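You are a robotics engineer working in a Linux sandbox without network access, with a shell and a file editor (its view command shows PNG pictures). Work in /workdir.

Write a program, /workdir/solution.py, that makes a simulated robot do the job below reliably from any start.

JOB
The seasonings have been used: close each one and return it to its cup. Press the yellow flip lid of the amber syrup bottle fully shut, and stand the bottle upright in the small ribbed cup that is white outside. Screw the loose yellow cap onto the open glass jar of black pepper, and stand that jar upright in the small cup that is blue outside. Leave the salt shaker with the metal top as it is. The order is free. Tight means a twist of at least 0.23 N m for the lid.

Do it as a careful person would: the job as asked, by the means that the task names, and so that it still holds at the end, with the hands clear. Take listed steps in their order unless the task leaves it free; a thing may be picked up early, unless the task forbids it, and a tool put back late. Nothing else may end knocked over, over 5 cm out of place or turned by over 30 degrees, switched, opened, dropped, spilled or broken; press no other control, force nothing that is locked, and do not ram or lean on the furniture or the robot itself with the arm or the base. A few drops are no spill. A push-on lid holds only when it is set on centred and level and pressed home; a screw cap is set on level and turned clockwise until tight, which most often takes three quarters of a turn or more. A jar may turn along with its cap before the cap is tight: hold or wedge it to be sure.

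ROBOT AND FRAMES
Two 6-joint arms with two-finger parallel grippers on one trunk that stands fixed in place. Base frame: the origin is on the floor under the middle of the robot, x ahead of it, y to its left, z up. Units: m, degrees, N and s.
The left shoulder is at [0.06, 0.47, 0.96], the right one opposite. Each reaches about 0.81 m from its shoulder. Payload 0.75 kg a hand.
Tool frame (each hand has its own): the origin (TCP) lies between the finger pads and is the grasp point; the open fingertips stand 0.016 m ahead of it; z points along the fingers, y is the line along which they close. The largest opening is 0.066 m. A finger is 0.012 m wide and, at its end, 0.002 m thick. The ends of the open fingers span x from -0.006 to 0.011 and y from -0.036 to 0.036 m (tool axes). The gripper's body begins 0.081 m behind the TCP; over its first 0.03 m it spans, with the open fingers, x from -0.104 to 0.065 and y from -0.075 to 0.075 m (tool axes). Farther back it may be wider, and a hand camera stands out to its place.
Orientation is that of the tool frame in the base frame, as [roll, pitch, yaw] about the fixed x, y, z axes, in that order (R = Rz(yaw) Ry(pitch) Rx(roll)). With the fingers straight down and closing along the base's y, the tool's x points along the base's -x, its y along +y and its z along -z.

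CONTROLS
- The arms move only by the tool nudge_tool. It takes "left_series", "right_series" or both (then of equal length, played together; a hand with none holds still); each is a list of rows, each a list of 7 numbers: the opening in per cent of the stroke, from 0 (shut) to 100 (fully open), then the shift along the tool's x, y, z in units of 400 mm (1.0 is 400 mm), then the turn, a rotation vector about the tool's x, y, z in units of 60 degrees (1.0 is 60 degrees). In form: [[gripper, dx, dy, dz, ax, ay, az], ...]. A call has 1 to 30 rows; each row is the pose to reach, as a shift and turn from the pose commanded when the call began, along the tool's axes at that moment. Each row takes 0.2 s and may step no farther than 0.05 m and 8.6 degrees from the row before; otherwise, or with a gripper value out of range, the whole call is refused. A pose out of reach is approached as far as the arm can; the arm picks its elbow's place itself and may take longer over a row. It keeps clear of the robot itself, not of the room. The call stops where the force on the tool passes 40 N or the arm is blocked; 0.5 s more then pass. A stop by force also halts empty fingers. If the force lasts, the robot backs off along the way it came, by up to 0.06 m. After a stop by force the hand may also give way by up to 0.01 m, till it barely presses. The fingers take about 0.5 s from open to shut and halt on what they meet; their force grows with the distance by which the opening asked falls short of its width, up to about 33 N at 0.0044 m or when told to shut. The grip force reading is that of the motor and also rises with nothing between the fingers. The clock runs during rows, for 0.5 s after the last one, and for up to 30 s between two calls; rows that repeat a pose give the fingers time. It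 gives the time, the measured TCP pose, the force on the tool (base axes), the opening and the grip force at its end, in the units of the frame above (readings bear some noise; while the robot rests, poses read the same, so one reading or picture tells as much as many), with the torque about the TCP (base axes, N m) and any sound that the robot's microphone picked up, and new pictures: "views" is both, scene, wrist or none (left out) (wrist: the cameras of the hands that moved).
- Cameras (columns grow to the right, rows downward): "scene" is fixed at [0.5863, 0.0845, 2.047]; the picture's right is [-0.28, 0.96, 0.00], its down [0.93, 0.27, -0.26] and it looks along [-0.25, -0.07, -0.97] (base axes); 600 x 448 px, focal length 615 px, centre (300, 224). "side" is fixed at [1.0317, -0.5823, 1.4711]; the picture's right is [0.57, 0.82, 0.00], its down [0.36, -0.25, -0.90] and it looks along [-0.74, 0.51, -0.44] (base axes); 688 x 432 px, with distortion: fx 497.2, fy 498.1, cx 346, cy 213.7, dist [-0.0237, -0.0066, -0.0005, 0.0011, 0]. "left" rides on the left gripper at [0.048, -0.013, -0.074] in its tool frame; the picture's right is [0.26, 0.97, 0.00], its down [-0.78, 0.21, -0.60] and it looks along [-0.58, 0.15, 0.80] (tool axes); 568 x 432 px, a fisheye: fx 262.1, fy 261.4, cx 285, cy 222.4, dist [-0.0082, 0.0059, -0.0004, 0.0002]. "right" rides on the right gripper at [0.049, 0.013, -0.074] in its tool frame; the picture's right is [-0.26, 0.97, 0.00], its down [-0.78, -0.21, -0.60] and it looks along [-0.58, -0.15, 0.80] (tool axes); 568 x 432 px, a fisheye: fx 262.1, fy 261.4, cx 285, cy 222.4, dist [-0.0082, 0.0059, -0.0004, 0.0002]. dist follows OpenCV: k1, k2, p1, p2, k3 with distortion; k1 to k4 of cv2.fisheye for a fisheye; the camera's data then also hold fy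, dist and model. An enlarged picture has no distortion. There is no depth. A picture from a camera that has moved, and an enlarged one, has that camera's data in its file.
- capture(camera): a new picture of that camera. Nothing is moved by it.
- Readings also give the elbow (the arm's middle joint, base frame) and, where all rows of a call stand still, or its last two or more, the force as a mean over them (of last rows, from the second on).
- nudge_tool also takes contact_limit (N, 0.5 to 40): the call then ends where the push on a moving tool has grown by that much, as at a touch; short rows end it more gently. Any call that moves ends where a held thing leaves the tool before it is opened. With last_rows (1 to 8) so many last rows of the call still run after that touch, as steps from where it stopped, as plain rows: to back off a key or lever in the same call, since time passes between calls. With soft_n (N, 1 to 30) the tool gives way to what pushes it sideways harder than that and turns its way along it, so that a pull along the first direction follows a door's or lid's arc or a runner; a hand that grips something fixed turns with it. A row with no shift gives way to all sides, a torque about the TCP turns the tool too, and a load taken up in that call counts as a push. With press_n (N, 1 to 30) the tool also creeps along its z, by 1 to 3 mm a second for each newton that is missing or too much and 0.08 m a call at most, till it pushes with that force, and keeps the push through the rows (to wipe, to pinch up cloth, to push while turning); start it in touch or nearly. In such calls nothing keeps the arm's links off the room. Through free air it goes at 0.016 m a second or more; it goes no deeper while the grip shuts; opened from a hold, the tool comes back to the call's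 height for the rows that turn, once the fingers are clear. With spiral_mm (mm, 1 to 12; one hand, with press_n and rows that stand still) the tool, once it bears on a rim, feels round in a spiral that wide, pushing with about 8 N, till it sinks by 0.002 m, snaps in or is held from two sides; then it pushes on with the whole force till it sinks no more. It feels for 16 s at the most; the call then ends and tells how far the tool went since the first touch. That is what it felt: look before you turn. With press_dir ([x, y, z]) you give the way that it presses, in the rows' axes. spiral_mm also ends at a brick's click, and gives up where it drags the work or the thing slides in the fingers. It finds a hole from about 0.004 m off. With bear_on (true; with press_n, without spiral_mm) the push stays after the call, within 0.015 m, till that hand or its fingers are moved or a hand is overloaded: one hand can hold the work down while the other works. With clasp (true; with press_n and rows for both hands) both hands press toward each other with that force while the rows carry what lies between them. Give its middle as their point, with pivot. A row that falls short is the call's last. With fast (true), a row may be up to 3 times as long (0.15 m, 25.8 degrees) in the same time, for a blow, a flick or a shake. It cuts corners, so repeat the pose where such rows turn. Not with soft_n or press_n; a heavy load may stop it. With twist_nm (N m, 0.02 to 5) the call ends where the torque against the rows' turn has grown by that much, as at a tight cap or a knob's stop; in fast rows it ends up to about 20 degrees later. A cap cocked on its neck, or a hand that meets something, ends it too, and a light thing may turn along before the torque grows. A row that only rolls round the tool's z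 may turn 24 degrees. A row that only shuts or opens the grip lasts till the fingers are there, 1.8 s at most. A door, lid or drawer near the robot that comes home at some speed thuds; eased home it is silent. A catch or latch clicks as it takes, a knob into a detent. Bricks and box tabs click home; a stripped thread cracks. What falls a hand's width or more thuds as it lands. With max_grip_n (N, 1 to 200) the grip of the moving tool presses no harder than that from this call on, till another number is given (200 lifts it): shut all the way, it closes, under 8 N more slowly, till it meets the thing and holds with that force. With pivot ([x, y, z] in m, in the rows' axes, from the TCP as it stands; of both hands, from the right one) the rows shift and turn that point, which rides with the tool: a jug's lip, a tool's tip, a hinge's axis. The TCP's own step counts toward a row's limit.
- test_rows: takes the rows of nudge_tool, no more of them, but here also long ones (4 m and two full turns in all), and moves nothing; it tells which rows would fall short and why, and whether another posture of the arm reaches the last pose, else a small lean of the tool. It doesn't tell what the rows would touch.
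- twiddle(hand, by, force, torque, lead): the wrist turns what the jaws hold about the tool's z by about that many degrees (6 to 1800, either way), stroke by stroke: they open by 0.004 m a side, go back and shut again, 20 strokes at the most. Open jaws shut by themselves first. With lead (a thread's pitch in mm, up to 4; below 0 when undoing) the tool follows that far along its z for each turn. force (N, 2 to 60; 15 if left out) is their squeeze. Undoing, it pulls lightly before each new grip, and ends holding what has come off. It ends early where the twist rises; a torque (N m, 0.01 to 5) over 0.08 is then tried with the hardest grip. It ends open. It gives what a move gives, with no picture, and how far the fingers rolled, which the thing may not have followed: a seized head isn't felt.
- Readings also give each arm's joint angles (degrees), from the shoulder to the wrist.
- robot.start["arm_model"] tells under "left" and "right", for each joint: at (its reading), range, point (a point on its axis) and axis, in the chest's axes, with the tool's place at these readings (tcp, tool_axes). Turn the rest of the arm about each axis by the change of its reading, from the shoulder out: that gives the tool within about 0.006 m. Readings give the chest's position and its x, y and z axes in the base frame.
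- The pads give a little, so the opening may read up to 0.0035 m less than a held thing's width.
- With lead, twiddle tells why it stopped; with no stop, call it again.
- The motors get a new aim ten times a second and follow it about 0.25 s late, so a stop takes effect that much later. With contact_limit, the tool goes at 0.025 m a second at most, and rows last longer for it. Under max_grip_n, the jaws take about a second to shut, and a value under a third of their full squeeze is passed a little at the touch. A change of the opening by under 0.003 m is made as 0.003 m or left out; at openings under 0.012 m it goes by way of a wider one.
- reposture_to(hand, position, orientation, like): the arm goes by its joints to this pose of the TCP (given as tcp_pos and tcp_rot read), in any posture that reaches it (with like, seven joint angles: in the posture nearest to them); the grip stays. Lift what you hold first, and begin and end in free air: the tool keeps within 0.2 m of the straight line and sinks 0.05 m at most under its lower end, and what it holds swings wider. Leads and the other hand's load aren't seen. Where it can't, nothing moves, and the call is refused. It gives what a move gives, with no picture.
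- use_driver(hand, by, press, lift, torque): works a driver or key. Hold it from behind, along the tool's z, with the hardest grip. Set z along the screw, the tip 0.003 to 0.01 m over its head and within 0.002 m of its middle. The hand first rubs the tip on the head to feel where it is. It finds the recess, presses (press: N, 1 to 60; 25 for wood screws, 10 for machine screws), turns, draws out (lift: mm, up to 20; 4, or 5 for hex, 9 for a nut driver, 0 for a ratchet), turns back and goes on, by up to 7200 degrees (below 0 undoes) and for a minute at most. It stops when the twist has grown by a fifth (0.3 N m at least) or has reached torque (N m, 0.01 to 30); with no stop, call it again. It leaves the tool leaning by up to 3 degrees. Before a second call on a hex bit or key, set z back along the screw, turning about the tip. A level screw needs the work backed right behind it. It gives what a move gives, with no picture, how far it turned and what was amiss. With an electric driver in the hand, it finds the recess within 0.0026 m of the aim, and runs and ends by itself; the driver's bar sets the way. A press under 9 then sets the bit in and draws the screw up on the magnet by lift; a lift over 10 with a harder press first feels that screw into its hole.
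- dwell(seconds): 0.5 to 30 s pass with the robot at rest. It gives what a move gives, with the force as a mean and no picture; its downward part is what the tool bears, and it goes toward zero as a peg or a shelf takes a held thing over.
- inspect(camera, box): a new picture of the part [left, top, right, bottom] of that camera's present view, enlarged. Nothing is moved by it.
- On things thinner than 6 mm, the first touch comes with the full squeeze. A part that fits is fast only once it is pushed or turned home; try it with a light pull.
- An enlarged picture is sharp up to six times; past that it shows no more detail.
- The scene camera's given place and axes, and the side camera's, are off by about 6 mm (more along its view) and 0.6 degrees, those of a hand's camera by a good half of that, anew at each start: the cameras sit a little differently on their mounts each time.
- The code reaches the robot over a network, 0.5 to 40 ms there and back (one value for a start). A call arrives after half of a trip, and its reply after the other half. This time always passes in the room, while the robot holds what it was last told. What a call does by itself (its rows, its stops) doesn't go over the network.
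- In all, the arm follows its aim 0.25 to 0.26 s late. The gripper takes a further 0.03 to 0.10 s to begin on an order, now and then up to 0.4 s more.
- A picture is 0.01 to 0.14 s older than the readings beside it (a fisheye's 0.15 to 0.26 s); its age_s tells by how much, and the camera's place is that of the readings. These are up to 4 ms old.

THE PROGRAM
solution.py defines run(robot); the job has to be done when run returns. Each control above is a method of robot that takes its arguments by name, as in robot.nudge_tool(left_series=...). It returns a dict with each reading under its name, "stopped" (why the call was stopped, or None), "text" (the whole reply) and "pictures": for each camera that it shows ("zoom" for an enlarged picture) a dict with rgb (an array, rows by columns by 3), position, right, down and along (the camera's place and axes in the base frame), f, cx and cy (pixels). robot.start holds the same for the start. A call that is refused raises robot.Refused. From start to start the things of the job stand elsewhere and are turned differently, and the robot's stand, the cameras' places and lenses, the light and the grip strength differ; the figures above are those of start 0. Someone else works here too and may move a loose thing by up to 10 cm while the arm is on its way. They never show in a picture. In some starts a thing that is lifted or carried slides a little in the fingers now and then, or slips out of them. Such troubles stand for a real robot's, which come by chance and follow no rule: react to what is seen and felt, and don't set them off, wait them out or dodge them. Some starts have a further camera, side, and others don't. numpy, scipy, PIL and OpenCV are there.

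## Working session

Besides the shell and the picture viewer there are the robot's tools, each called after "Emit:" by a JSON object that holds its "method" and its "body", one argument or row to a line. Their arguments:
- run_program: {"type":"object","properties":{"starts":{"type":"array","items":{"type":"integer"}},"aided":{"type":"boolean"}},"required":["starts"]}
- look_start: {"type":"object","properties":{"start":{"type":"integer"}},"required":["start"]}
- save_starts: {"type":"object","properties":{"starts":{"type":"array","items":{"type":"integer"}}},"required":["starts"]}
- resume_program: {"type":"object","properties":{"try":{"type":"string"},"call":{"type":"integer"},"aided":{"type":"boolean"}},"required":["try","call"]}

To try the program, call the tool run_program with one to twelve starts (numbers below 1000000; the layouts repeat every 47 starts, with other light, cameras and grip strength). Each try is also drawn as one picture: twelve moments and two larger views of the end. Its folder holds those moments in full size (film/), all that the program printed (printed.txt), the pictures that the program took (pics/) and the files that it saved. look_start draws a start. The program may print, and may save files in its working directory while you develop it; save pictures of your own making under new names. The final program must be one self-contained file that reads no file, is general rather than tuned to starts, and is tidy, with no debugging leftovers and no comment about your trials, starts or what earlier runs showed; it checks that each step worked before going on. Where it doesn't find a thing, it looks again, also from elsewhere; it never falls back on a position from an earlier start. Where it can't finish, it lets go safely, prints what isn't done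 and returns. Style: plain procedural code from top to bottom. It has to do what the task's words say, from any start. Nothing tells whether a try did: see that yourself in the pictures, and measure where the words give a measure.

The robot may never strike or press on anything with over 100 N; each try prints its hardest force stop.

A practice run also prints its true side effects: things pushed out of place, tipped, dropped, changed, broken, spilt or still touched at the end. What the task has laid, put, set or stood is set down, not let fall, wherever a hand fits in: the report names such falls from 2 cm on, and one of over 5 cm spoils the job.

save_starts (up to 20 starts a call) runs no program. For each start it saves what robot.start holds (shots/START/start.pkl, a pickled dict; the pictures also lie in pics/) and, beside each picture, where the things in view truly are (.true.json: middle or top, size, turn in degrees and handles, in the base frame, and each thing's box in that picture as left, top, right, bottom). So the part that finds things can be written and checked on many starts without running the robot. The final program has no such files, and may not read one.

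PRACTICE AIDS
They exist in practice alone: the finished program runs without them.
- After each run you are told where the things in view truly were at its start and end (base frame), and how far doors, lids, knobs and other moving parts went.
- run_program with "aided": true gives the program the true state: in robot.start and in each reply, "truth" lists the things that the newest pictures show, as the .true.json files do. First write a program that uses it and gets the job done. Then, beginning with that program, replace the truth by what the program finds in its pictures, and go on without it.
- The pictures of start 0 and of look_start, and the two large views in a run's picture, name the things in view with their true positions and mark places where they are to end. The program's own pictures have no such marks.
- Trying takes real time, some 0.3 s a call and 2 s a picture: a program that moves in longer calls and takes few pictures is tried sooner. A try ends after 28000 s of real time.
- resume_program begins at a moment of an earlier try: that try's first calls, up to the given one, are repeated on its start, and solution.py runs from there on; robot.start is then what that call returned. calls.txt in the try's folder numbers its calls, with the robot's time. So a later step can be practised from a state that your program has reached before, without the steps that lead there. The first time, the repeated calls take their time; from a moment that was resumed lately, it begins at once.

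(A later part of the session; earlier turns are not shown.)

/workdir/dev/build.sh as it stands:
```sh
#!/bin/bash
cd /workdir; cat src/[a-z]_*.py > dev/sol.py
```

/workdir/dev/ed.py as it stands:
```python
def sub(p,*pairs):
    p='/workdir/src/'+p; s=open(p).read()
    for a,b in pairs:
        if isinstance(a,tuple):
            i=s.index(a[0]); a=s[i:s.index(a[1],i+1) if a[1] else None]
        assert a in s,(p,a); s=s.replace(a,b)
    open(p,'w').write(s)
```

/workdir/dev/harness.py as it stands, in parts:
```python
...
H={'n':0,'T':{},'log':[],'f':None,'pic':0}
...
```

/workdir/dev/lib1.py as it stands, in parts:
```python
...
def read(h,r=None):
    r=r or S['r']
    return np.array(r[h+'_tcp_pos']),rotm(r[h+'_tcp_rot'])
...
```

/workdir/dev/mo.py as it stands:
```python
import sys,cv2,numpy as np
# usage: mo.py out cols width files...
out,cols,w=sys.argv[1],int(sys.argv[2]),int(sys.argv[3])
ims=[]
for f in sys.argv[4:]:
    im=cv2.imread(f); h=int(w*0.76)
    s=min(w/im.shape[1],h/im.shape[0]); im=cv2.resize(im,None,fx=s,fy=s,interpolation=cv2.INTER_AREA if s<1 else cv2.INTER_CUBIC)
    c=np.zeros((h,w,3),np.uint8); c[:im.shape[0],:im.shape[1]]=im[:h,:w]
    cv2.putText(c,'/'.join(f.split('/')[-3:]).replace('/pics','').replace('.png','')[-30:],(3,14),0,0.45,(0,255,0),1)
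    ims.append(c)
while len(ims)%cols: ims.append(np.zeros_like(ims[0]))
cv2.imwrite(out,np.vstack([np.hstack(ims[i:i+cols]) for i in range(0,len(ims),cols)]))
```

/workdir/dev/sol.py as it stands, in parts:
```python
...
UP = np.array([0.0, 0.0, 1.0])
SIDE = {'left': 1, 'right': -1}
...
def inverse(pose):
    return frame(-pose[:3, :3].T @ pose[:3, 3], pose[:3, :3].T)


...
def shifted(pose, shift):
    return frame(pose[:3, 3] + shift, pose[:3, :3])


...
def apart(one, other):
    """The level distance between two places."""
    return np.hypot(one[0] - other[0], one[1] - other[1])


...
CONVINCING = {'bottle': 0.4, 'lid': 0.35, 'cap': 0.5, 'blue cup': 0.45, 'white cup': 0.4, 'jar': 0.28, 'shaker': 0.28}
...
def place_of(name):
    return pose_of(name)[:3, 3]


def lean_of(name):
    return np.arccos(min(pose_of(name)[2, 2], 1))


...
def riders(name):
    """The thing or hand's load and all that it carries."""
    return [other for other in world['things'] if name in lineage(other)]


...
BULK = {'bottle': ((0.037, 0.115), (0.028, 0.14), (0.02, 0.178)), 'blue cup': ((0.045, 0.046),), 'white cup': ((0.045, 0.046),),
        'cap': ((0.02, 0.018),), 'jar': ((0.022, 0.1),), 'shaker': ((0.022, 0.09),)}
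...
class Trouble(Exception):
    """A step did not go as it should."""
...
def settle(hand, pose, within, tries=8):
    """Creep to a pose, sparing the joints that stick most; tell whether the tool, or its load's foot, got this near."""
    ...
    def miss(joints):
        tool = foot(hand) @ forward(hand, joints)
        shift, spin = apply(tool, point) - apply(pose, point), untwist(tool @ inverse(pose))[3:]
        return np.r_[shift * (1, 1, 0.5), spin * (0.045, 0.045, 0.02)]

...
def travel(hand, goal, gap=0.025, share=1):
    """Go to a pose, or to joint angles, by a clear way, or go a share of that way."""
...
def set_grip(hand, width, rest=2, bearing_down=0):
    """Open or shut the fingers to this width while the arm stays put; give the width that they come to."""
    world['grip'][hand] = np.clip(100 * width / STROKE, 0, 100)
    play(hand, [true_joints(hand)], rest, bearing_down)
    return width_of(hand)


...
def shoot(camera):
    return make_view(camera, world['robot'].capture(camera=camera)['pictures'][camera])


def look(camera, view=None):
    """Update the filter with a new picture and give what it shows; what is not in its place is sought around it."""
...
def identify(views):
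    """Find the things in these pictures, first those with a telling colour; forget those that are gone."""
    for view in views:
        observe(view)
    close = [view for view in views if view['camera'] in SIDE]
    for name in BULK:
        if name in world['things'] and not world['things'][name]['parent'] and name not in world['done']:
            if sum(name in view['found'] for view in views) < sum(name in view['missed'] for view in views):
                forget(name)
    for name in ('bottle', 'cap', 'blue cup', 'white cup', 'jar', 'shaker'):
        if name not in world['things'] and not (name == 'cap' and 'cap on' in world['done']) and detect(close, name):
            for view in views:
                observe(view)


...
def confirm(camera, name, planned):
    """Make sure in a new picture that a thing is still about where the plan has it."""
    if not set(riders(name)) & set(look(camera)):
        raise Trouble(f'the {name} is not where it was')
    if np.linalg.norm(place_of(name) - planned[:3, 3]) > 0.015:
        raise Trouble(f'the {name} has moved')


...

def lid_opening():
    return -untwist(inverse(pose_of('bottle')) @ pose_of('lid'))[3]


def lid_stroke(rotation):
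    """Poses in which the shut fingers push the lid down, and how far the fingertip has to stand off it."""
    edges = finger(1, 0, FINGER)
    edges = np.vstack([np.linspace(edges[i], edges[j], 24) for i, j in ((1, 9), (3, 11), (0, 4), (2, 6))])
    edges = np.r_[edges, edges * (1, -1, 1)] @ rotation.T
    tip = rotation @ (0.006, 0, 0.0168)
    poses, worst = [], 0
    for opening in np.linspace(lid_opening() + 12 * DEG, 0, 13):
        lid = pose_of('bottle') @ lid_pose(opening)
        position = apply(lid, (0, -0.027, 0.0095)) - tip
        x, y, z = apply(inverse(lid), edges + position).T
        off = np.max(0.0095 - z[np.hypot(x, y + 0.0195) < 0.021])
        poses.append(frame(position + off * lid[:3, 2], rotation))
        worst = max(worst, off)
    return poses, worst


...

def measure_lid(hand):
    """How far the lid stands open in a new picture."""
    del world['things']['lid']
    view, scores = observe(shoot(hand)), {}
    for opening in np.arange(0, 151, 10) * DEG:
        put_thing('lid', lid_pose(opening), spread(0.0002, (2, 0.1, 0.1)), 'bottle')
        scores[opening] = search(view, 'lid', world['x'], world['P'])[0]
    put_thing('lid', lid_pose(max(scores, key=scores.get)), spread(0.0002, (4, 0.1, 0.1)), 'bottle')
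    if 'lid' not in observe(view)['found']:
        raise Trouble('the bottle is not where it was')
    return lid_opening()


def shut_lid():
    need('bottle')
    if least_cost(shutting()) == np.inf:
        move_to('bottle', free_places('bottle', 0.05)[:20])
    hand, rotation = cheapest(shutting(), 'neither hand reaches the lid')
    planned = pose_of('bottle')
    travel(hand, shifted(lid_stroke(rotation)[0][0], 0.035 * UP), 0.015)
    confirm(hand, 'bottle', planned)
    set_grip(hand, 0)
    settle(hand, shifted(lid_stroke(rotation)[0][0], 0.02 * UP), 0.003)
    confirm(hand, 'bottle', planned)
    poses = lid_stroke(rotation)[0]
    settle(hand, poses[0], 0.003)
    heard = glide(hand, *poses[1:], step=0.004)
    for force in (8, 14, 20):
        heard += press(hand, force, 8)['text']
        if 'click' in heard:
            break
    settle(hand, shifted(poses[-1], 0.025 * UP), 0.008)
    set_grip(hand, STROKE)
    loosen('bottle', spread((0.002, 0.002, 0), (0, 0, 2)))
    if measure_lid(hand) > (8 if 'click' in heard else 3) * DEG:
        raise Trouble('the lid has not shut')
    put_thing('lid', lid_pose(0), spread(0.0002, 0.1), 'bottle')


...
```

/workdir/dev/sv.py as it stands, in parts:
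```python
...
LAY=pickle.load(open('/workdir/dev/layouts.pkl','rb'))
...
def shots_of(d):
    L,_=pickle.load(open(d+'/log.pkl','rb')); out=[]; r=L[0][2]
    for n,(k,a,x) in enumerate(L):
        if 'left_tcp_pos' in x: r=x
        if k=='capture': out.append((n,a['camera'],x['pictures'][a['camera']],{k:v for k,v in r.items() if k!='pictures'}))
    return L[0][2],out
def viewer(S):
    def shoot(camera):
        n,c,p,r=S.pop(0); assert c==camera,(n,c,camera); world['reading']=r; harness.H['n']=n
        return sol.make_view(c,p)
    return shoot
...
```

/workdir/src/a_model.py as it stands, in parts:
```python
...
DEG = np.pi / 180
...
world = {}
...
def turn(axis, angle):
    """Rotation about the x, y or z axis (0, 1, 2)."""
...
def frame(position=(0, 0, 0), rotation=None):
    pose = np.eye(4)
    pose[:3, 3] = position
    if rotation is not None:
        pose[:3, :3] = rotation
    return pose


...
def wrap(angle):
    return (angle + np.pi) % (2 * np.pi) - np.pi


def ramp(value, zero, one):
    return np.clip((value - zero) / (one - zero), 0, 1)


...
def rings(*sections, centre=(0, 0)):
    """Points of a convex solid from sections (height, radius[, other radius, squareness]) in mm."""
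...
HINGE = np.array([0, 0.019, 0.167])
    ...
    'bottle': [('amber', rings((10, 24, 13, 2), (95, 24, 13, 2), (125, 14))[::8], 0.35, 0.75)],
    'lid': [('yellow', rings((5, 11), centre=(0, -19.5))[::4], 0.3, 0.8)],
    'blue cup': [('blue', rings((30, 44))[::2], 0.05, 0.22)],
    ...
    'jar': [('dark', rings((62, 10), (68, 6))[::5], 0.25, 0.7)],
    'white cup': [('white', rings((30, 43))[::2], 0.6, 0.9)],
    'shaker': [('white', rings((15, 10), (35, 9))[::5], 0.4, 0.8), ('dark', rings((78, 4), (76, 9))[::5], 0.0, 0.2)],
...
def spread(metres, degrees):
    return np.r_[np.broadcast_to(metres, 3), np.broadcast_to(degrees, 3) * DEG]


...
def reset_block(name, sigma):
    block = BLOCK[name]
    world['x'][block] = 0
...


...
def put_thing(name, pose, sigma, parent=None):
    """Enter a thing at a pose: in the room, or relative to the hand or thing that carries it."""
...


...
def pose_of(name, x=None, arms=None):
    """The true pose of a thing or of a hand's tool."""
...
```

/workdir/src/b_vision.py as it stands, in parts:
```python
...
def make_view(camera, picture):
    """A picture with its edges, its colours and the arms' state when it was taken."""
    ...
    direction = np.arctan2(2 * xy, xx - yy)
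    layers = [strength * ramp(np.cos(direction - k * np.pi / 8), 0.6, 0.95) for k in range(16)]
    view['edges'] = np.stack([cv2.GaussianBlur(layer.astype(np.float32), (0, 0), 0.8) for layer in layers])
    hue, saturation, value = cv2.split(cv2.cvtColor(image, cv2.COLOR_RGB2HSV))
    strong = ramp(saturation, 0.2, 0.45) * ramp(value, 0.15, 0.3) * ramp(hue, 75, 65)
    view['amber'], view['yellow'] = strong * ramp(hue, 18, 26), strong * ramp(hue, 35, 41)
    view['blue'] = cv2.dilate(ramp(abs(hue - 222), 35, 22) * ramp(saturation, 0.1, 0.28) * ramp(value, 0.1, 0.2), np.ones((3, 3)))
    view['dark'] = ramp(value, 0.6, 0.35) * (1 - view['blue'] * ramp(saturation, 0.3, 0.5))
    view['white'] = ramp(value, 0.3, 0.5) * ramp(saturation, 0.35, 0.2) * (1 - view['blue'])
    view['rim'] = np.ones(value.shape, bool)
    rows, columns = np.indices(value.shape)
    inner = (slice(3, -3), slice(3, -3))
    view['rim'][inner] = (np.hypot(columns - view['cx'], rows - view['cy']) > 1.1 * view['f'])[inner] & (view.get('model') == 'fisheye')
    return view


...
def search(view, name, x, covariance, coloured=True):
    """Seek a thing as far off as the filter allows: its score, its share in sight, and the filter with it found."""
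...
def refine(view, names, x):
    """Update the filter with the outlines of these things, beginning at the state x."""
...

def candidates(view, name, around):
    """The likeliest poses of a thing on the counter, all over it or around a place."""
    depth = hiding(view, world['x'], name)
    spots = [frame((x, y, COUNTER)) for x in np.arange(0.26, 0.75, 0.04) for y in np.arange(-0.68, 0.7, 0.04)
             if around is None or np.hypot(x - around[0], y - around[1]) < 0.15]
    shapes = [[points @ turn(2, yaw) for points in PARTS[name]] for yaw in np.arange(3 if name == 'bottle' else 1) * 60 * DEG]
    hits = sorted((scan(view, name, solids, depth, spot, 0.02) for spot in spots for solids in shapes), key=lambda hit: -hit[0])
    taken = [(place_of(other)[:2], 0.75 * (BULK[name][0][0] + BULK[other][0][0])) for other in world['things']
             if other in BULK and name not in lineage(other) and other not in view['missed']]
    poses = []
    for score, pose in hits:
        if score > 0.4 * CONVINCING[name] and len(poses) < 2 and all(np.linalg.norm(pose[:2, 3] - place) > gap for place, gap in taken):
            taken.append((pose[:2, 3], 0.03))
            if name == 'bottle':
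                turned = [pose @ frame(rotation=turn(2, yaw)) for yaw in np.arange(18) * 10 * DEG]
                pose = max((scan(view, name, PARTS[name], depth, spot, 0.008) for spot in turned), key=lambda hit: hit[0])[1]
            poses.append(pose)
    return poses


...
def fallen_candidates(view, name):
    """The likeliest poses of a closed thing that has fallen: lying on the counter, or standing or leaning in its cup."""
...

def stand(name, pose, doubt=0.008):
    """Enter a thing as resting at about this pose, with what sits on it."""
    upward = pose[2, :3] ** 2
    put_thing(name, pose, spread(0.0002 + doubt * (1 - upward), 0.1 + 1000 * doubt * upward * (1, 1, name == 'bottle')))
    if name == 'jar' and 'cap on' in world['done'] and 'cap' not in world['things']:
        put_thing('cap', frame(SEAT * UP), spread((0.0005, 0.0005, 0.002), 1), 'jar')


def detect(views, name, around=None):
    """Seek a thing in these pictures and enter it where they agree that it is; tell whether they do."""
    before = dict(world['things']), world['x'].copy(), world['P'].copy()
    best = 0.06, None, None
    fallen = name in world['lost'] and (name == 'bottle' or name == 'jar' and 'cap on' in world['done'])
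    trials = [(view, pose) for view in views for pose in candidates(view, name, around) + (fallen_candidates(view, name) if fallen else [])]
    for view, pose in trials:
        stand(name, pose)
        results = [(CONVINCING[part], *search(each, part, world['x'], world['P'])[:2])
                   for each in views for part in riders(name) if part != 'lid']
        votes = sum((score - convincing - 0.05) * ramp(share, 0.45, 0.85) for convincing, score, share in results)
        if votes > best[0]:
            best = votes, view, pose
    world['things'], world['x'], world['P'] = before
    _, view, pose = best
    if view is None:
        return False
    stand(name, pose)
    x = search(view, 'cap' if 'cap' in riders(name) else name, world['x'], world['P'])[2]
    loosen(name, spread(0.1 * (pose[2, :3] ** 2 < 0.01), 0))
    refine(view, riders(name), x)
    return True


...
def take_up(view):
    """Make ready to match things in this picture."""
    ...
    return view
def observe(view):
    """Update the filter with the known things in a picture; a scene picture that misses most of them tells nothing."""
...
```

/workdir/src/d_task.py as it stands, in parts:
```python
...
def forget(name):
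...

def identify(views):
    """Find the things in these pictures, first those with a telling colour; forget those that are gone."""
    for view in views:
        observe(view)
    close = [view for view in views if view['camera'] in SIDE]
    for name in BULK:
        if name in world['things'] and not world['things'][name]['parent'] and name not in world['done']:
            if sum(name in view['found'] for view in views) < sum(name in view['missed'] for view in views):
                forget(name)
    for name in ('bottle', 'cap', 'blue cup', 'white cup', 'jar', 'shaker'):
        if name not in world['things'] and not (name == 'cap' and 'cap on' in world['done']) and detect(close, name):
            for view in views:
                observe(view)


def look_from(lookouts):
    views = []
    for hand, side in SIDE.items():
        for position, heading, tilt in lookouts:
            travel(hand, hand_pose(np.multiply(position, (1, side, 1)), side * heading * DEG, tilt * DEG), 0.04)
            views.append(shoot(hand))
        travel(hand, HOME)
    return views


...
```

```bash
cd /workdir/dev; cat > /tmp/e.py <<'EOF'
from ed import sub
sub('a_model.py',
("'white cup': [('white', rings((30, 43))[::2], 0.6, 0.9)],", "'white cup': [('pale', rings((30, 43))[::2], 0.5, 0.8)],"),
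("'lid': [('yellow', rings((5, 11), centre=(0, -19.5))[::4], 0.3, 0.8)],", "'lid': [('amber', rings((5, 11), centre=(0, -19.5))[::4], 0.25, 0.6)],"),
)
sub('b_vision.py',
("""    view['white'] = ramp(value, 0.3, 0.5) * ramp(saturation, 0.35, 0.2) * (1 - view['blue'])
""", """    view['pale'] = ramp(value, 0.15, 0.3) * ramp(saturation, 0.35, 0.2) * (1 - view['blue'])
    view['white'] = view['pale'] * ramp(value, 0.3, 0.5)
"""),
("def candidates(", '''def lid_pose(opening, facing=0):
    return frame(rotation=turn(2, facing)) @ frame(HINGE, turn(0, -opening))


def candidates('''),
("""(0.0005, 0.0005, 0.002), 1), 'jar')


def detect""", """(0.0005, 0.0005, 0.002), 1), 'jar')
    if name == 'bottle' and 'lid' in world['done'] and 'lid' not in world['things']:
        put_thing('lid', lid_pose(0), spread(0.0002, 0.1), 'bottle')


def detect"""),
)
EOF
PYTHONPATH=. python /tmp/e.py; cd ..; bash dev/build.sh
cat > dev/t20.py <<'EOF'
import sys,glob,pickle; sys.path.insert(0,'/workdir/dev')
from sv import *
harness.H['f']=open('/dev/null','w')
OP=np.arange(0,151,10)
def table(view):
    world['things'].pop('lid',None); reset_block('lid',spread(0.0002,(2,0.1,0.1)))
    f=search(take_up(view),'bottle',world['x'],world['P'])[2:]; out=[]
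    for facing in (0,np.pi):
        for o in OP:
            world['things']['lid']={'base':lid_pose(o*DEG,facing),'parent':'bottle'}
            out.append(search(view,'lid',*f)[:2])
    del world['things']['lid']
    return np.array(out)
R={}
for tag in sys.argv[1:]:
    w=pickle.load(open(f'/tmp/sv/{tag}/world.pkl','rb')); world.update(w); start,S=shots_of('/workdir/runs/'+tag); sh=viewer(S)
    V=[sh(c) for c in ['scene']+['left']*3+['right']*3]
    T=LAY[int(tag.split('start')[1])%47][1]; yaw=lambda P:np.arctan2(P[1,0],P[0,0])
    flip=abs(wrap(yaw(pose_of('bottle'))-yaw(T['bottle'])))>1.5
    A=np.array([table(v) for v in V]).reshape(7,2,-1,2)
    if flip: A=A[:,::-1]
    R[tag]=A
    votes=((A[...,0]-0.4)*ramp(A[...,1],0.3,0.85)).sum(0)
    print(tag,' '.join('%d'%round(10*v) for v in votes[0]),'|',' '.join('%d'%round(10*v) for v in votes[1]),flush=True)
pickle.dump(R,open('/tmp/lidvotes_%s.pkl'%sys.argv[1],'wb'))
EOF
(python dev/t20.py $(ls /tmp/sv | grep 033) > /tmp/o1.txt 2>&1 &  python dev/t20.py $(ls /tmp/sv | grep 035) > /tmp/o2.txt 2>&1; wait); cat /tmp/o1.txt /tmp/o2.txt
```

```text
033_start100 0 0 -2 0 1 6 7 12 14 11 8 1 -6 -8 -11 -13 | 0 -3 -6 -8 -8 -9 -13 -14 -16 -17 -18 -18 -16 -16 -19 -19
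033_start101 -5 -4 -4 -3 -3 -1 4 11 14 12 7 -1 -9 -11 -11 -11 | -6 -7 -9 -9 -10 -11 -9 -13 -16 -17 -19 -19 -19 -18 -18 -18
033_start102 0 -1 -2 -4 -4 1 8 14 19 17 8 5 0 -1 -3 -5 | 1 0 -1 -1 -4 -7 -5 -8 -10 -13 -13 -9 -7 -10 -10 -13
033_start103 -1 -1 1 0 -2 -1 3 9 11 9 4 -4 -8 -11 -10 -10 | -2 1 -3 -4 -5 -7 -10 -11 -11 -10 -11 -14 -14 -14 -13 -11
033_start104 -1 1 -3 -3 -4 -1 3 10 12 11 3 -4 -4 -3 -3 -3 | -2 0 -1 -2 -3 -2 -5 -5 -3 -2 0 -7 -7 -9 -11 -11
033_start105 0 0 -1 -2 -3 -3 1 5 6 4 3 -1 -4 -5 -6 -6 | 0 -1 -2 -3 -8 -7 -10 -9 -10 -11 -10 -11 -11 -10 -12 -11
033_start110 -1 0 0 2 4 5 5 6 6 5 4 2 -1 -1 -2 -2 | -2 0 -3 -4 -3 -3 -4 -4 -6 -6 -6 -7 -7 -6 -6 -5
033_start95 -2 1 1 3 2 1 3 8 8 7 3 -6 -8 -9 -12 -15 | -1 1 -2 -2 -1 -4 -7 -9 -8 -8 -11 -11 -11 -11 -10 -10
033_start96 -1 -1 -3 -4 -4 0 4 11 13 13 3 0 -1 -6 -6 -7 | -1 -2 -4 -6 -6 -7 -7 -7 -8 -9 -10 -10 -9 -9 -9 -9
033_start97 -4 -4 -7 -10 -7 -1 9 16 19 15 4 1 -1 -2 -5 -6 | -2 -6 -7 -10 -10 -11 -13 -13 -14 -15 -17 -17 -13 -11 -12 -13
033_start98 -1 0 -2 -5 -3 -1 3 7 12 8 0 -5 -11 -12 -12 -14 | -1 -2 -5 -7 -5 -6 -8 -9 -9 -10 -10 -11 -10 -9 -10 -13
033_start99 3 3 5 6 4 5 7 9 10 9 3 -2 -8 -9 -10 -9 | 2 -1 -2 -2 -1 0 -3 -5 -6 -5 -5 -7 -10 -8 -8 -9
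035_start111 0 -1 -5 -6 -3 -2 0 5 5 3 0 -1 -4 -5 -5 -6 | 0 -1 -3 -5 -7 -8 -8 -9 -9 -10 -10 -10 -10 -10 -11 -11
035_start112 -2 -1 1 -1 -1 0 2 8 9 10 3 -6 -11 -10 -10 -11 | -2 -3 -3 -4 -3 -4 -7 -9 -8 -8 -8 -9 -10 -10 -10 -10
035_start115 1 0 -1 -2 -2 2 6 10 11 10 6 1 2 2 0 0 | 1 0 -1 -2 -3 -4 -4 -6 -5 -4 -4 -3 -4 -6 -7 -6
035_start116 -2 -2 -3 -3 -2 3 11 15 17 14 3 -5 -9 -11 -12 -12 | -2 -3 -7 -5 -7 -6 -9 -12 -13 -12 -12 -12 -13 -14 -16 -15
035_start118 -1 -2 -1 -2 -2 0 4 12 14 12 4 -1 -8 -8 -7 -8 | -2 -1 -2 -4 -4 -5 -8 -9 -9 -9 -9 -10 -13 -13 -13 -13
035_start119 2 1 0 0 -2 -2 4 5 7 6 1 -4 -5 -6 -6 -8 | 1 1 1 1 1 1 0 -1 -1 -2 -1 -1 -1 -1 -3 -3
035_start120 2 1 -2 -6 -6 -2 5 13 15 13 2 -2 -2 -5 -6 -9 | 1 -2 -3 -4 -6 -4 -9 -9 -12 -13 -13 -15 -11 -10 -11 -13
035_start121 -1 -1 -4 -7 -5 -3 5 13 16 14 5 -1 -2 -3 -3 -4 | 0 -3 -4 -5 -5 -5 -4 -3 -8 -9 -9 -10 -9 -8 -7 -6
035_start122 -2 -1 -1 -2 -1 3 4 12 14 11 8 -1 -4 -5 -8 -8 | 0 -2 -2 -4 -4 -7 -7 -7 -9 -9 -9 -10 -9 -9 -8 -9
035_start123 -2 0 -3 -5 -5 -4 1 10 12 12 4 -1 -5 -6 -6 -6 | -2 -3 -4 -5 -7 -7 -6 -6 -7 -7 -7 -8 -8 -9 -8 -8
035_start126 0 0 0 -1 -1 1 5 6 7 6 2 -3 -7 -8 -8 -9 | -1 -1 -4 -2 -1 -1 -1 -3 -3 -3 -3 -2 -2 -2 -2 -3
035_start127 0 1 0 0 -2 -1 1 7 9 6 1 -5 -9 -11 -12 -12 | 2 2 1 -3 -4 -5 -6 -6 -7 -7 -7 -7 -7 -7 -7 -7
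```

```bash
cd /workdir; cat > dev/t21.py <<'EOF'
import sys,glob,pickle; sys.path.insert(0,'/workdir/dev')
from sv import *
harness.H['f']=open('/dev/null','w')
OP=np.arange(0,151,10)
def table(view):
    world['things'].pop('lid',None); reset_block('lid',spread(0.0002,(2,0.1,0.1)))
    f=search(take_up(view),'bottle',world['x'],world['P'])[2:]; out=[]
    for facing in (0,np.pi):
        for o in OP:
            world['things']['lid']={'base':lid_pose(o*DEG,facing),'parent':'bottle'}
            out.append(search(view,'lid',*f)[:2])
    del world['things']['lid']
    return np.array(out)
for f in sorted(glob.glob('/tmp/holds/measure_lid*')):
    (hand,),w,r=pickle.load(open(f,'rb')); world.update(w); del world['things']['lid']
    v=observe(sol.make_view(hand,r['pictures'][hand])); A=table(v).reshape(2,-1,2)
    votes=((A[...,0]-0.4)*ramp(A[...,1],0.3,0.85))
    print(f[-11:-4],'share0 %.1f'%A[0,0,1],' '.join('%d'%round(10*v) for v in votes[0]),'|',' '.join('%d'%round(10*v) for v in votes[1]),flush=True)
EOF
python dev/t21.py; grep -h '   = ' runs/033*/log.txt runs/035*/log.txt | awk '{printf "%.1f ", $3}'; echo; grep -c click runs/033*/log.txt runs/035*/log.txt | tr '\n' ' '
```

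```text
111_033 share0 0.9 2 1 -1 -1 -3 -3 -3 -3 -3 -3 -3 -3 -3 -3 -3 -4 | 2 2 -1 -1 -3 -3 -3 -3 -3 -4 -4 -4 -4 -4 -4 -4
112_033 share0 0.9 2 2 0 -1 -3 -3 -3 -3 -3 -3 -3 -3 -3 -4 -4 -4 | 2 2 1 -1 -2 -2 -4 -4 -4 -4 -4 -4 -4 -4 -4 -4
115_038 share0 0.9 0 0 -1 -1 -1 -1 -2 -2 -1 -1 0 0 -2 -2 -2 -1 | 0 0 -2 -2 -2 0 1 1 1 1 2 3 5 5 5 5
116_034 share0 0.9 4 4 -1 -1 -2 -2 -2 -3 -3 -3 -3 -3 -3 -3 -2 -3 | 5 3 0 -2 -3 -4 -4 -3 -4 -4 -4 -4 -4 -3 -3 -3
119_033 share0 0.9 2 2 0 -1 -2 -2 -2 -3 -3 -3 -3 -3 -4 -4 -4 -3 | 2 2 -1 -1 -3 -3 -2 -3 -3 -4 -3 -3 -4 -4 -4 -4
120_033 share0 0.9 3 2 -2 -3 -3 -3 -3 -4 -1 -2 -2 -2 -2 -3 -4 -4 | 3 3 -1 -2 -2 -3 -4 -4 -4 -4 -4 -4 -4 -4 -4 -4
121_034 share0 0.9 2 2 1 -1 -3 -3 -3 -4 -4 -4 -4 -3 -4 -4 -4 -3 | 2 2 -1 -1 -2 -2 -2 -3 -3 -3 -4 -3 -4 -4 -4 -4
122_034 share0 1.0 4 4 -1 -3 -3 -3 -3 -2 -1 -2 -3 -3 -3 -4 -4 -4 | 4 3 -2 -3 -3 -2 -2 -3 -3 -4 -3 -3 -4 -4 -4 -4
123_034 share0 0.9 2 2 -1 -3 -2 -3 -4 -4 -4 -4 -4 -4 -4 -4 -4 -4 | 3 2 -1 -2 -2 -2 -4 -3 -3 -4 -4 -4 -4 -4 -4 -4
126_034 share0 0.9 2 2 -1 -3 -3 -3 -3 -3 -2 -3 -3 -3 -2 -3 -3 -3 | 2 2 2 -2 -2 -3 -4 -4 -4 -4 -4 -4 -4 -4 -4 -3
127_034 share0 0.9 2 1 -1 -1 -2 -2 -2 -3 -2 -3 -3 -3 -3 -4 -3 -3 | 2 2 3 -1 -2 -3 -3 -3 -4 -4 -4 -4 -4 -4 -4 -4
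-0.5 -1.0 -1.1 -1.1 -1.0 -1.8 -1.5 -0.9 0.7 -1.2 -1.9 0.4 -2.5 0.9 -10.4 -2.1 -1.4 -0.7 -0.9 -0.6 -0.5 -2.0 0.0 -2.0 
runs/033_start100/log.txt:1 runs/033_start101/log.txt:1 runs/033_start102/log.txt:1 runs/033_start103/log.txt:1 runs/033_start104/log.txt:1 runs/033_start105/log.txt:1 runs/033_start110/log.txt:1 runs/033_start95/log.txt:1 runs/033_start96/log.txt:1 runs/033_start97/log.txt:1 runs/033_start98/log.txt:1 runs/033_start99/log.txt:1 runs/035_start111/log.txt:1 runs/035_start112/log.txt:1 runs/035_start115/log.txt:0 runs/035_start116/log.txt:1 runs/035_start118/log.txt:1 runs/035_start119/log.txt:1 runs/035_start120/log.txt:1 runs/035_start121/log.txt:1 runs/035_start122/log.txt:1 runs/035_start123/log.txt:1 runs/035_start126/log.txt:1 runs/035_start127/log.txt:1 
```

```bash
cd /workdir/dev; cat > /tmp/e.py <<'EOF'
from ed import sub
sub('b_vision.py',
('''def lid_pose(opening, facing=0):
    return frame(rotation=turn(2, facing)) @ frame(HINGE, turn(0, -opening))


''', ''),
("def stand(name, pose", '''def lid_pose(opening, facing=0):
    return frame(rotation=turn(2, facing)) @ frame(HINGE, turn(0, -opening))


def vote(name, score, share):
    """How far a match speaks for or against a pose."""
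    return (score - CONVINCING[name] - 0.05) * ramp(share, 0.45, 0.85)


def find_lid(views, *expected):
    """Enter the lid on the side of the bottle and at the opening that these pictures bear out best."""
    poses = [*expected] + [lid_pose(opening, facing) for facing in (0, np.pi) for opening in np.arange(0, 151, 10) * DEG]
    votes = 0.2 * (np.arange(len(poses)) < len(expected))
    for view in views:
        world['things'].pop('lid', None)
        x, covariance = search(take_up(view), 'bottle', world['x'], world['P'])[2:]
        for index, pose in enumerate(poses):
            world['things']['lid'] = {'base': pose, 'parent': 'bottle'}
            votes[index] += vote('lid', *search(view, 'lid', x, covariance)[:2])
    put_thing('lid', poses[votes.argmax()], spread(0.0002, (4, 0.1, 0.1)), 'bottle')


def stand(name, pose'''),
('''        world['things'].pop('lid', None)
''', '''        world['things'].pop('lid', None)
        reset_block('lid', spread(0.0002, (2, 0.1, 0.1)))
'''),
('''        results = [(CONVINCING[part], *search(each, part, world['x'], world['P'])[:2])
                   for each in views for part in riders(name) if part != 'lid']
        votes = sum((score - convincing - 0.05) * ramp(share, 0.45, 0.85) for convincing, score, share in results)
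''', '''        votes = sum(vote(part, *search(each, part, world['x'], world['P'])[:2])
                    for each in views for part in riders(name) if part != 'lid')
'''),
("    refine(view, riders(name), x)", "    refine(view, [part for part in riders(name) if part != 'lid'], x)"),
)
sub('d_task.py',
('''        if name not in world['things'] and not (name == 'cap' and 'cap on' in world['done']) and detect(close, name):
            for view in views:
                observe(view)
''', '''        known = name in world['things'] or name == 'cap' and 'cap on' in world['done']
        fresh = not known and detect(views if name == 'white cup' else close, name)
        if name == 'bottle' and name in world['things'] and 'lid' not in world['done']:
            find_lid(views)
        for view in views * fresh:
            observe(view)
'''))
sub('e_lid.py',
(("def lid_opening():", "def lid_stroke("), '''def lid_at(opening):
    """The pose of the lid if it were swung to this opening."""
    return pose_of('lid') @ frame(rotation=turn(0, np.arctan2(-pose_of('lid')[2, 1], pose_of('lid')[2, 2]) - opening))


'''),
("np.linspace(lid_opening() + 12 * DEG, 0, 13)", "np.linspace(lean_of('lid') + 12 * DEG, 0, 13)"),
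("pose_of('bottle') @ lid_pose(opening)", "lid_at(opening)"),
(("def measure_lid(", "def shut_lid("), '''def measure_lid(hand, *expected):
    """How far the lid stands open in a new picture."""
    del world['things']['lid']
    view = shoot(hand)
    seen = look(hand, view)
    find_lid([view], *expected)
    if not {'bottle', 'lid'} & {*seen, *observe(view)['found']}:
        raise Trouble('the bottle is not where it was')
    return lean_of('lid')


'''),
(("    planned = pose_of('bottle')", "    poses = lid_stroke(rotation)[0]\n    settle"), '''    planned, opening = pose_of('lid'), lean_of('lid')
    travel(hand, shifted(lid_stroke(rotation)[0][0], 0.035 * UP), 0.015)
    if abs(measure_lid(hand, inverse(pose_of('bottle')) @ planned) - opening) > 20 * DEG or apart(place_of('lid'), planned[:3, 3]) > 0.015:
        raise Trouble('the lid is not as it was')
    planned = pose_of('bottle')
    set_grip(hand, 0)
    settle(hand, shifted(lid_stroke(rotation)[0][0], 0.02 * UP), 0.003)
    confirm(hand, 'bottle', planned)
'''),
(("    if measure_lid(hand) > (8", None), '''    if 'click' in heard:
        shut = measure_lid(hand, lid_pose(0)) < 8 * DEG
    else:
        shut = measure_lid(hand) < 4 * DEG and opening < 8 * DEG
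    if not shut:
        raise Trouble('the lid has not shut')
    put_thing('lid', lid_pose(0), spread(0.0002, 0.1), 'bottle')
'''),
)
EOF
PYTHONPATH=. python /tmp/e.py; cd ..; bash dev/build.sh; cat src/e_lid.py | sed -n 1,12p; python - <<'EOF'
import sys; sys.path.insert(0,'/workdir/dev')
from sol import *
for o in (0,80,143,-5):
  for f in (0,np.pi):
    P=lid_pose(o*DEG,f); print(o,np.arctan2(-P[2,1],P[2,2])/DEG)
EOF
```

```text
# ---------------------------------------------------------------- the flip lid

def lid_at(opening):
    """The pose of the lid if it were swung to this opening."""
    return pose_of('lid') @ frame(rotation=turn(0, np.arctan2(-pose_of('lid')[2, 1], pose_of('lid')[2, 2]) - opening))


def lid_stroke(rotation):
    """Poses in which the shut fingers push the lid down, and how far the fingertip has to stand off it."""
    edges = finger(1, 0, FINGER)
0 -0.0
0 -0.0
80 80.0
80 80.0
143 143.0
143 143.0
-5 -5.0
-5 -5.0
```

```bash
cd /workdir; python - <<'EOF'
s=open('dev/sv.py').read()
s+='''    if not more and S[0][1]=='scene' and S[1][1] in SIDE:
        sol.look('scene'); keep=pickle.dumps({k:v for k,v in world.items() if k!='robot'}); out=''
        for flip in (0,np.pi):
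            world.update(pickle.loads(keep)); sol.shoot=viewer(S[:1]); P=frame(rotation=turn(2,flip))@inverse(pose_of('bottle'))@pose_of('lid')
            o=sol.measure_lid(S[0][1],P); out+=' near: %.0f facing %.0f'%(o/DEG,wrap(yaw(pose_of('lid'))-yaw(T['bottle']))/DEG)
        print('    ',out,flush=True)
'''
open('dev/sv.py','w').write(s)
EOF
(python dev/sv.py runs/035_start11* runs/033_start1* runs/029_start{12,15,23,30} > /tmp/o1.txt 2>&1 &  python dev/sv.py runs/035_start12* runs/033_start9* runs/029_start{4,40,41,6} runs/023_start{0,31} > /tmp/o2.txt 2>&1; wait); cat /tmp/o1.txt /tmp/o2.txt | tr '\n' ' ' | sed 's/ \(0[0-9][0-9]_start\)/\n\1/g; s/missing \[\] {}//g'
```

```text
Still running in the background as job /tmp/bash_jobs.1000/836905fa57e0 (pid 8070).
```

```bash
cat /tmp/bash_jobs.1000/836905fa57e0/stdout | cut -c1-220; cat /tmp/bash_jobs.1000/836905fa57e0/stderr
```

```text
035_start111   yaw -2  lid 77 facing -2 41s       near: 77 facing -2 near: 77 facing -1
035_start112   yaw -0  lid 79 facing -0 39s       near: 78 facing -0 near: 78 facing -0
035_start115   yaw -1  lid 78 facing -1 38s       near: 77 facing -0 near: 78 facing -0
035_start116   yaw -0  lid 77 facing -0 35s       near: 78 facing -0 near: 74 facing -0
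035_start118   yaw -0  lid 78 facing -0 35s
035_start119   yaw -1  lid 79 facing -1 38s       near: 78 facing -1 near: 78 facing -1
033_start100   yaw -0  lid 78 facing -0 38s       near: 78 facing -0 near: 75 facing -0
033_start101   yaw -1  lid 79 facing -1 48s       near: 76 facing -1 near: 71 facing -1
033_start102   yaw 1  lid 78 facing 1 34s       near: 79 facing 1 near: 79 facing 1
033_start103   yaw 0  lid 79 facing 0 37s       near: 78 facing 0 near: 77 facing 0
033_start104  missing [] {'shaker': [7.0, -2.0]} yaw 1  lid 79 facing 1 41s       near: 77 facing 1 near: 77 facing 1
033_start105   yaw 1  lid 78 facing 1 39s       near: 76 facing 1 near: 76 facing 1
033_start110   yaw -0  lid 75 facing -0 36s       near: 75 facing -0 near: 76 facing -0
029_start12  missing [] {'shaker': [-5.0, -2.0]} yaw 1  lid 78 facing 1 36s
029_start15   yaw -0  lid 78 facing -0 44s
029_start23   yaw -0  lid 77 facing -0 37s
029_start30   yaw 0  lid 78 facing 0 40s
035_start120   yaw 0  lid 79 facing 0 44s       near: 78 facing 0 near: 78 facing 0
035_start121   yaw -0  lid 78 facing -0 41s       near: 78 facing -1 near: 78 facing -0
035_start122   yaw -1  lid 77 facing -1 36s       near: 77 facing -1 near: 78 facing -1
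035_start123   yaw 0  lid 77 facing 0 36s       near: 77 facing 0 near: 77 facing 0
035_start126   yaw -0  lid 77 facing -0 38s       near: 78 facing -0 near: 82 facing -1
035_start127   yaw -0  lid 77 facing -0 35s       near: 76 facing -0 near: 76 facing -0
033_start95  missing [] {'shaker': [3.0, -5.0]} yaw -0  lid 78 facing -0 38s       near: 78 facing -0 near: 79 facing 0
033_start96   yaw -1  lid 77 facing -1 42s       near: 78 facing -1 near: 79 facing -1
033_start97   yaw 1  lid 78 facing 1 63s       near: 79 facing 1 near: 78 facing 1
033_start98   yaw 0  lid 78 facing 0 36s       near: 78 facing 0 near: 79 facing 0
033_start99   yaw 0  lid 76 facing 0 38s       near: 74 facing 0 near: 70 facing 0
029_start4   yaw -0  lid 78 facing -0 36s
029_start40   yaw -1  lid 79 facing -1 36s
029_start41   yaw -0  lid 78 facing -0 38s
029_start6 FURTHER missing ['white cup'] {} yaw -0  lid 77 facing -0 71s
023_start0   yaw -1  lid 77 facing -1 38s
023_start31  missing [] {'shaker': [-15.0, 29.0]} yaw 1  lid 77 facing 1 38s 
```

```bash
cd /workdir; grep -A16 'DETECT white' /tmp/sv/029_start6/log.txt | cut -c1-200 | head -34; grep -A12 'DETECT shaker' /tmp/sv/023_start31/log.txt | cut -c1-200 | head -20; ls /tmp/sv/029_start6 /tmp/sv/023_start31; python dev/mo.py /tmp/a.png 4 480 $(ls /tmp/sv/029_start6/o_* | sed -n '1p;5,7p') $(ls /tmp/sv/023_start31/o_* | sed -n '1p;5,7p')
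```

```text
[19] DETECT white cup False  8.6s 
      ?white cup@.240,.113,0 .30/1.0 .00/.6 
      ?white cup@.240,-.044,0 .31/1.0 .00/.8 .00/.7 
      ?white cup@.466,.148,0 .07/1.0 .23/1.0 .23/1.0 .24/1.0 .30/.4 .47/.5 
      ?white cup@.438,.127,0 .06/1.0 .20/1.0 .24/1.0 .25/1.0 .21/.5 .21/.4 .28/.7 
      ?white cup@.653,.038,0 .08/1.0 .29/.7 .28/.3 .23/1.0 .28/.8 
      ?white cup@.445,.127,0 .06/1.0 .23/1.0 .24/1.0 .26/1.0 .21/.5 .20/.4 .45/.5 
      ?white cup@.500,-.151,0 .00/1.0 .23/.4 .32/.4 .43/.4 .26/.6 .37/1.0 .38/1.0 
      ?white cup@.656,.084,0 .04/.9 .29/.7 .28/.6 .21/1.0 .30/.7 
      ?white cup@.537,-.188,0 .00/1.0 .67/.4 .55/.3 .65/.5 .68/1.0 .68/1.0 
      ?white cup@.507,-.216,0 .00/1.0 .56/.3 .67/.5 .68/1.0 .68/1.0 
      ?white cup@.540,-.189,0 .00/1.0 .61/.4 .55/.3 .64/.5 .68/1.0 .67/1.0 
      ?white cup@.657,-.027,0 .08/1.0 .32/.3 .27/.5 .22/1.0 .24/1.0 
      ?white cup@.542,-.189,0 .00/1.0 .67/.4 .54/.3 .66/.5 .68/1.0 .68/1.0 
      ?white cup@.650,.077,0 .00/1.0 .30/.7 .28/.6 .22/1.0 .28/.7
[19] DETECT jar True  6.7s 
      ?jar@.425,.174,0 .48/1.0 .55/1.0 .48/1.0 .65/.7 
[19] DETECT shaker True  5.5s 
      ?shaker@.440,.447,0 .23/.9 .10/1.0 
      ?shaker@.393,.432,0 .24/1.0 .14/1.0 .14/.5 
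      ?shaker@.313,-.117,0 .19/.7 .01/.3 .18/.4 .01/.5 
      ?shaker@.748,.225,0 .17/1.0 .21/1.0 .06/.5 
      ?shaker@.436,-.173,0 .48/.5 .50/1.0 .46/1.0 .51/1.0 
      ?shaker@.320,.243,0 .22/.8 .37/.8 
      ?shaker@.456,-.202,0 .46/.5 .49/1.0 .46/1.0 .51/1.0 
      ?shaker@.398,-.147,0 .47/.5 .32/1.0 .34/.7 .28/.7 
      ?shaker@.732,-.237,0 .19/1.0 .53/.8 
      ?shaker@.457,-.202,0 .47/.5 .48/1.0 .46/1.0 .51/1.0 
      ?shaker@.454,-.203,0 .47/.5 .50/1.0 .46/1.0 .50/1.0 
      ?shaker@.304,.220,0 .20/.5 .18/.3 .36/.9 
/tmp/sv/023_start31:
log.txt
o_005_scene.jpg
o_007_left.jpg
o_009_left.jpg
o_011_left.jpg
o_015_right.jpg
o_017_right.jpg
o_019_right.jpg
world.pkl

/tmp/sv/029_start6:
log.txt
o_005_scene.jpg
o_007_left.jpg
o_009_left.jpg
o_011_left.jpg
o_015_right.jpg
o_017_right.jpg
o_019_right.jpg
world.pkl
```

View /tmp/a.png

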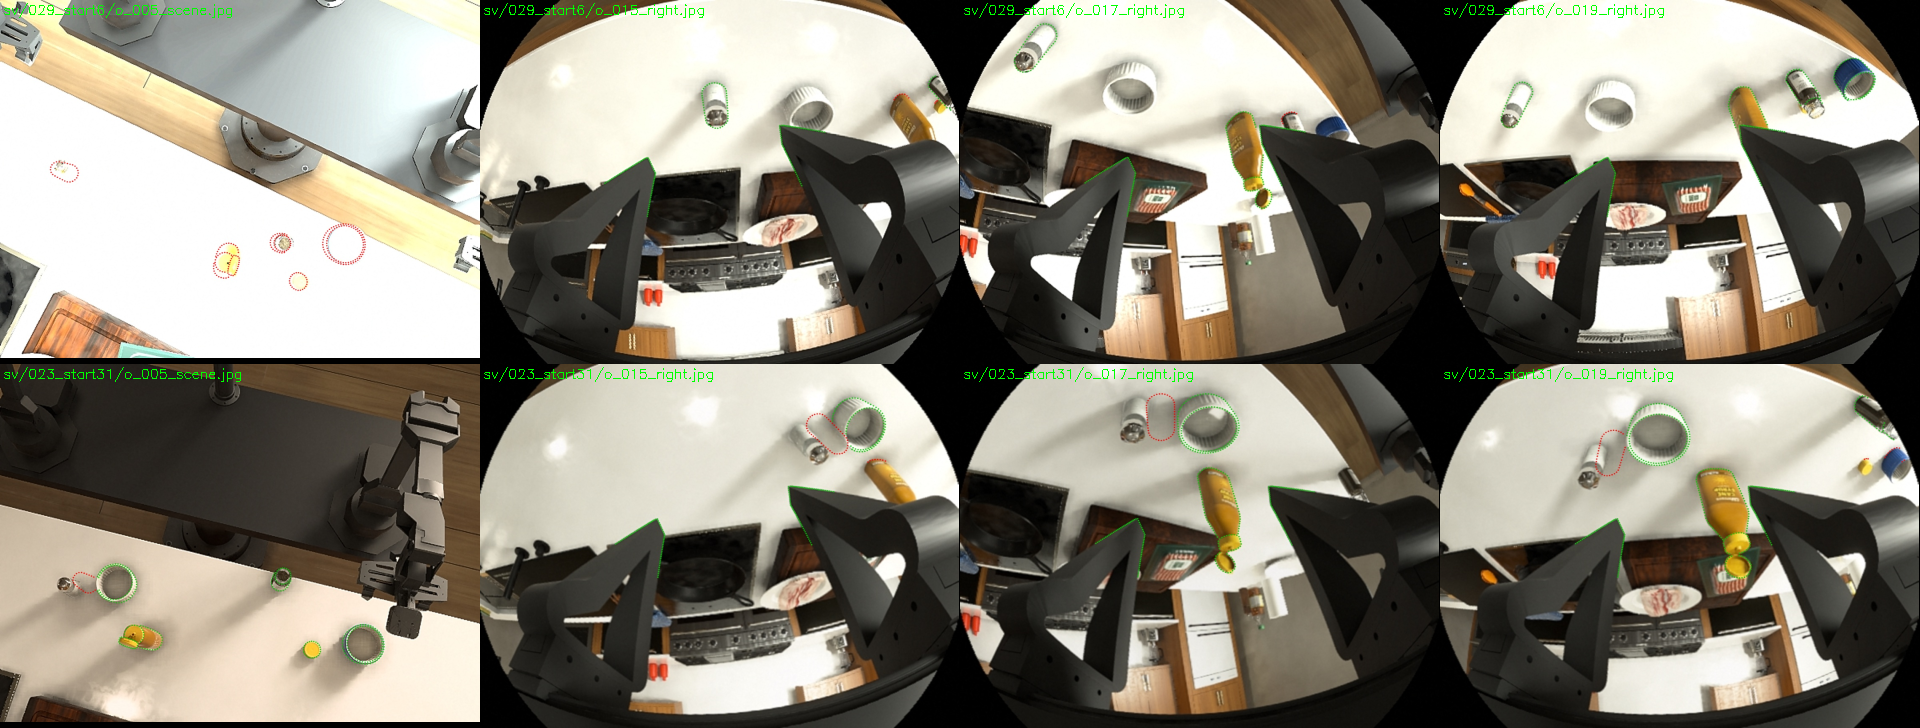

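```bash
cd /workdir/dev; cat > /tmp/e.py <<'EOF'
from ed import sub
sub('b_vision.py',
(("    trials = [(view, pose) for", "    world['things'], world['x'], world['P'] = before"),
'''    for pose in [pose for view in views for pose in candidates(view, name, around) + (fallen_candidates(view, name) if fallen else [])]:
        stand(name, pose)
        votes = [sum(vote(part, *search(view, part, world['x'], world['P'])[:2]) for part in riders(name) if part != 'lid')
                 for view in views]
        if sum(votes) > best[0]:
            best = sum(votes), views[np.argmax(votes)], pose
'''))
sub('d_task.py',
(("def identify(", "def look_from("), '''def review(views):
    """Update the filter with these pictures, and forget the loose things that most of them miss."""
    for view in views:
        observe(view)
    for name in BULK:
        if name in world['things'] and not world['things'][name]['parent'] and name not in world['done']:
            if sum(name in view['found'] for view in views) < sum(name in view['missed'] for view in views):
                forget(name)


def identify(views):
    """Find the things in these pictures, first those with a telling colour."""
    review(views)
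    for name in ('bottle', 'cap', 'blue cup', 'white cup', 'jar', 'shaker'):
        known = name in world['things'] or name == 'cap' and 'cap on' in world['done']
        fresh = not known and detect([view for view in views if view['camera'] in SIDE or name == 'white cup' and view['found']], name)
        if name == 'bottle' and name in world['things'] and 'lid' not in world['done']:
            find_lid(views)
        if fresh:
            review(views)


'''))
EOF
PYTHONPATH=. python /tmp/e.py; cd ..; bash dev/build.sh
(python dev/sv.py runs/029_start6 runs/035_start118 runs/033_start{104,98} runs/023_start15 > /tmp/o1.txt 2>&1 &  python dev/sv.py runs/023_start{31,41} runs/022_start{31,40} runs/033_start{95,97} > /tmp/o2.txt 2>&1; wait); cat /tmp/o1.txt /tmp/o2.txt | tr '\n' ' ' | sed 's/ \(0[0-9][0-9]_start\)/\n\1/g; s/missing \[\] {}//g'
```

```text
029_start6   yaw -0  lid 77 facing -0 56s
035_start118   yaw -0  lid 78 facing -0 26s
033_start104  missing [] {'shaker': [4.0, -4.0]} yaw 1  lid 79 facing 1 30s       near: 77 facing 1 near: 77 facing 1
033_start98   yaw 0  lid 78 facing 0 25s       near: 78 facing 0 near: 75 facing 0
023_start15   yaw 1  lid 78 facing 1 25s
023_start31   yaw 1  lid 77 facing 1 32s
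023_start41   yaw -1  lid 78 facing -1 26s
022_start31   yaw 0  lid 77 facing 0 26s
022_start40   yaw -1  lid 79 facing -1 27s
033_start95  missing [] {'shaker': [3.0, -5.0]} yaw -0  lid 78 facing -0 27s       near: 78 facing -0 near: 79 facing 0
033_start97   yaw 1  lid 78 facing 1 46s       near: 79 facing 1 near: 78 facing 1 
```

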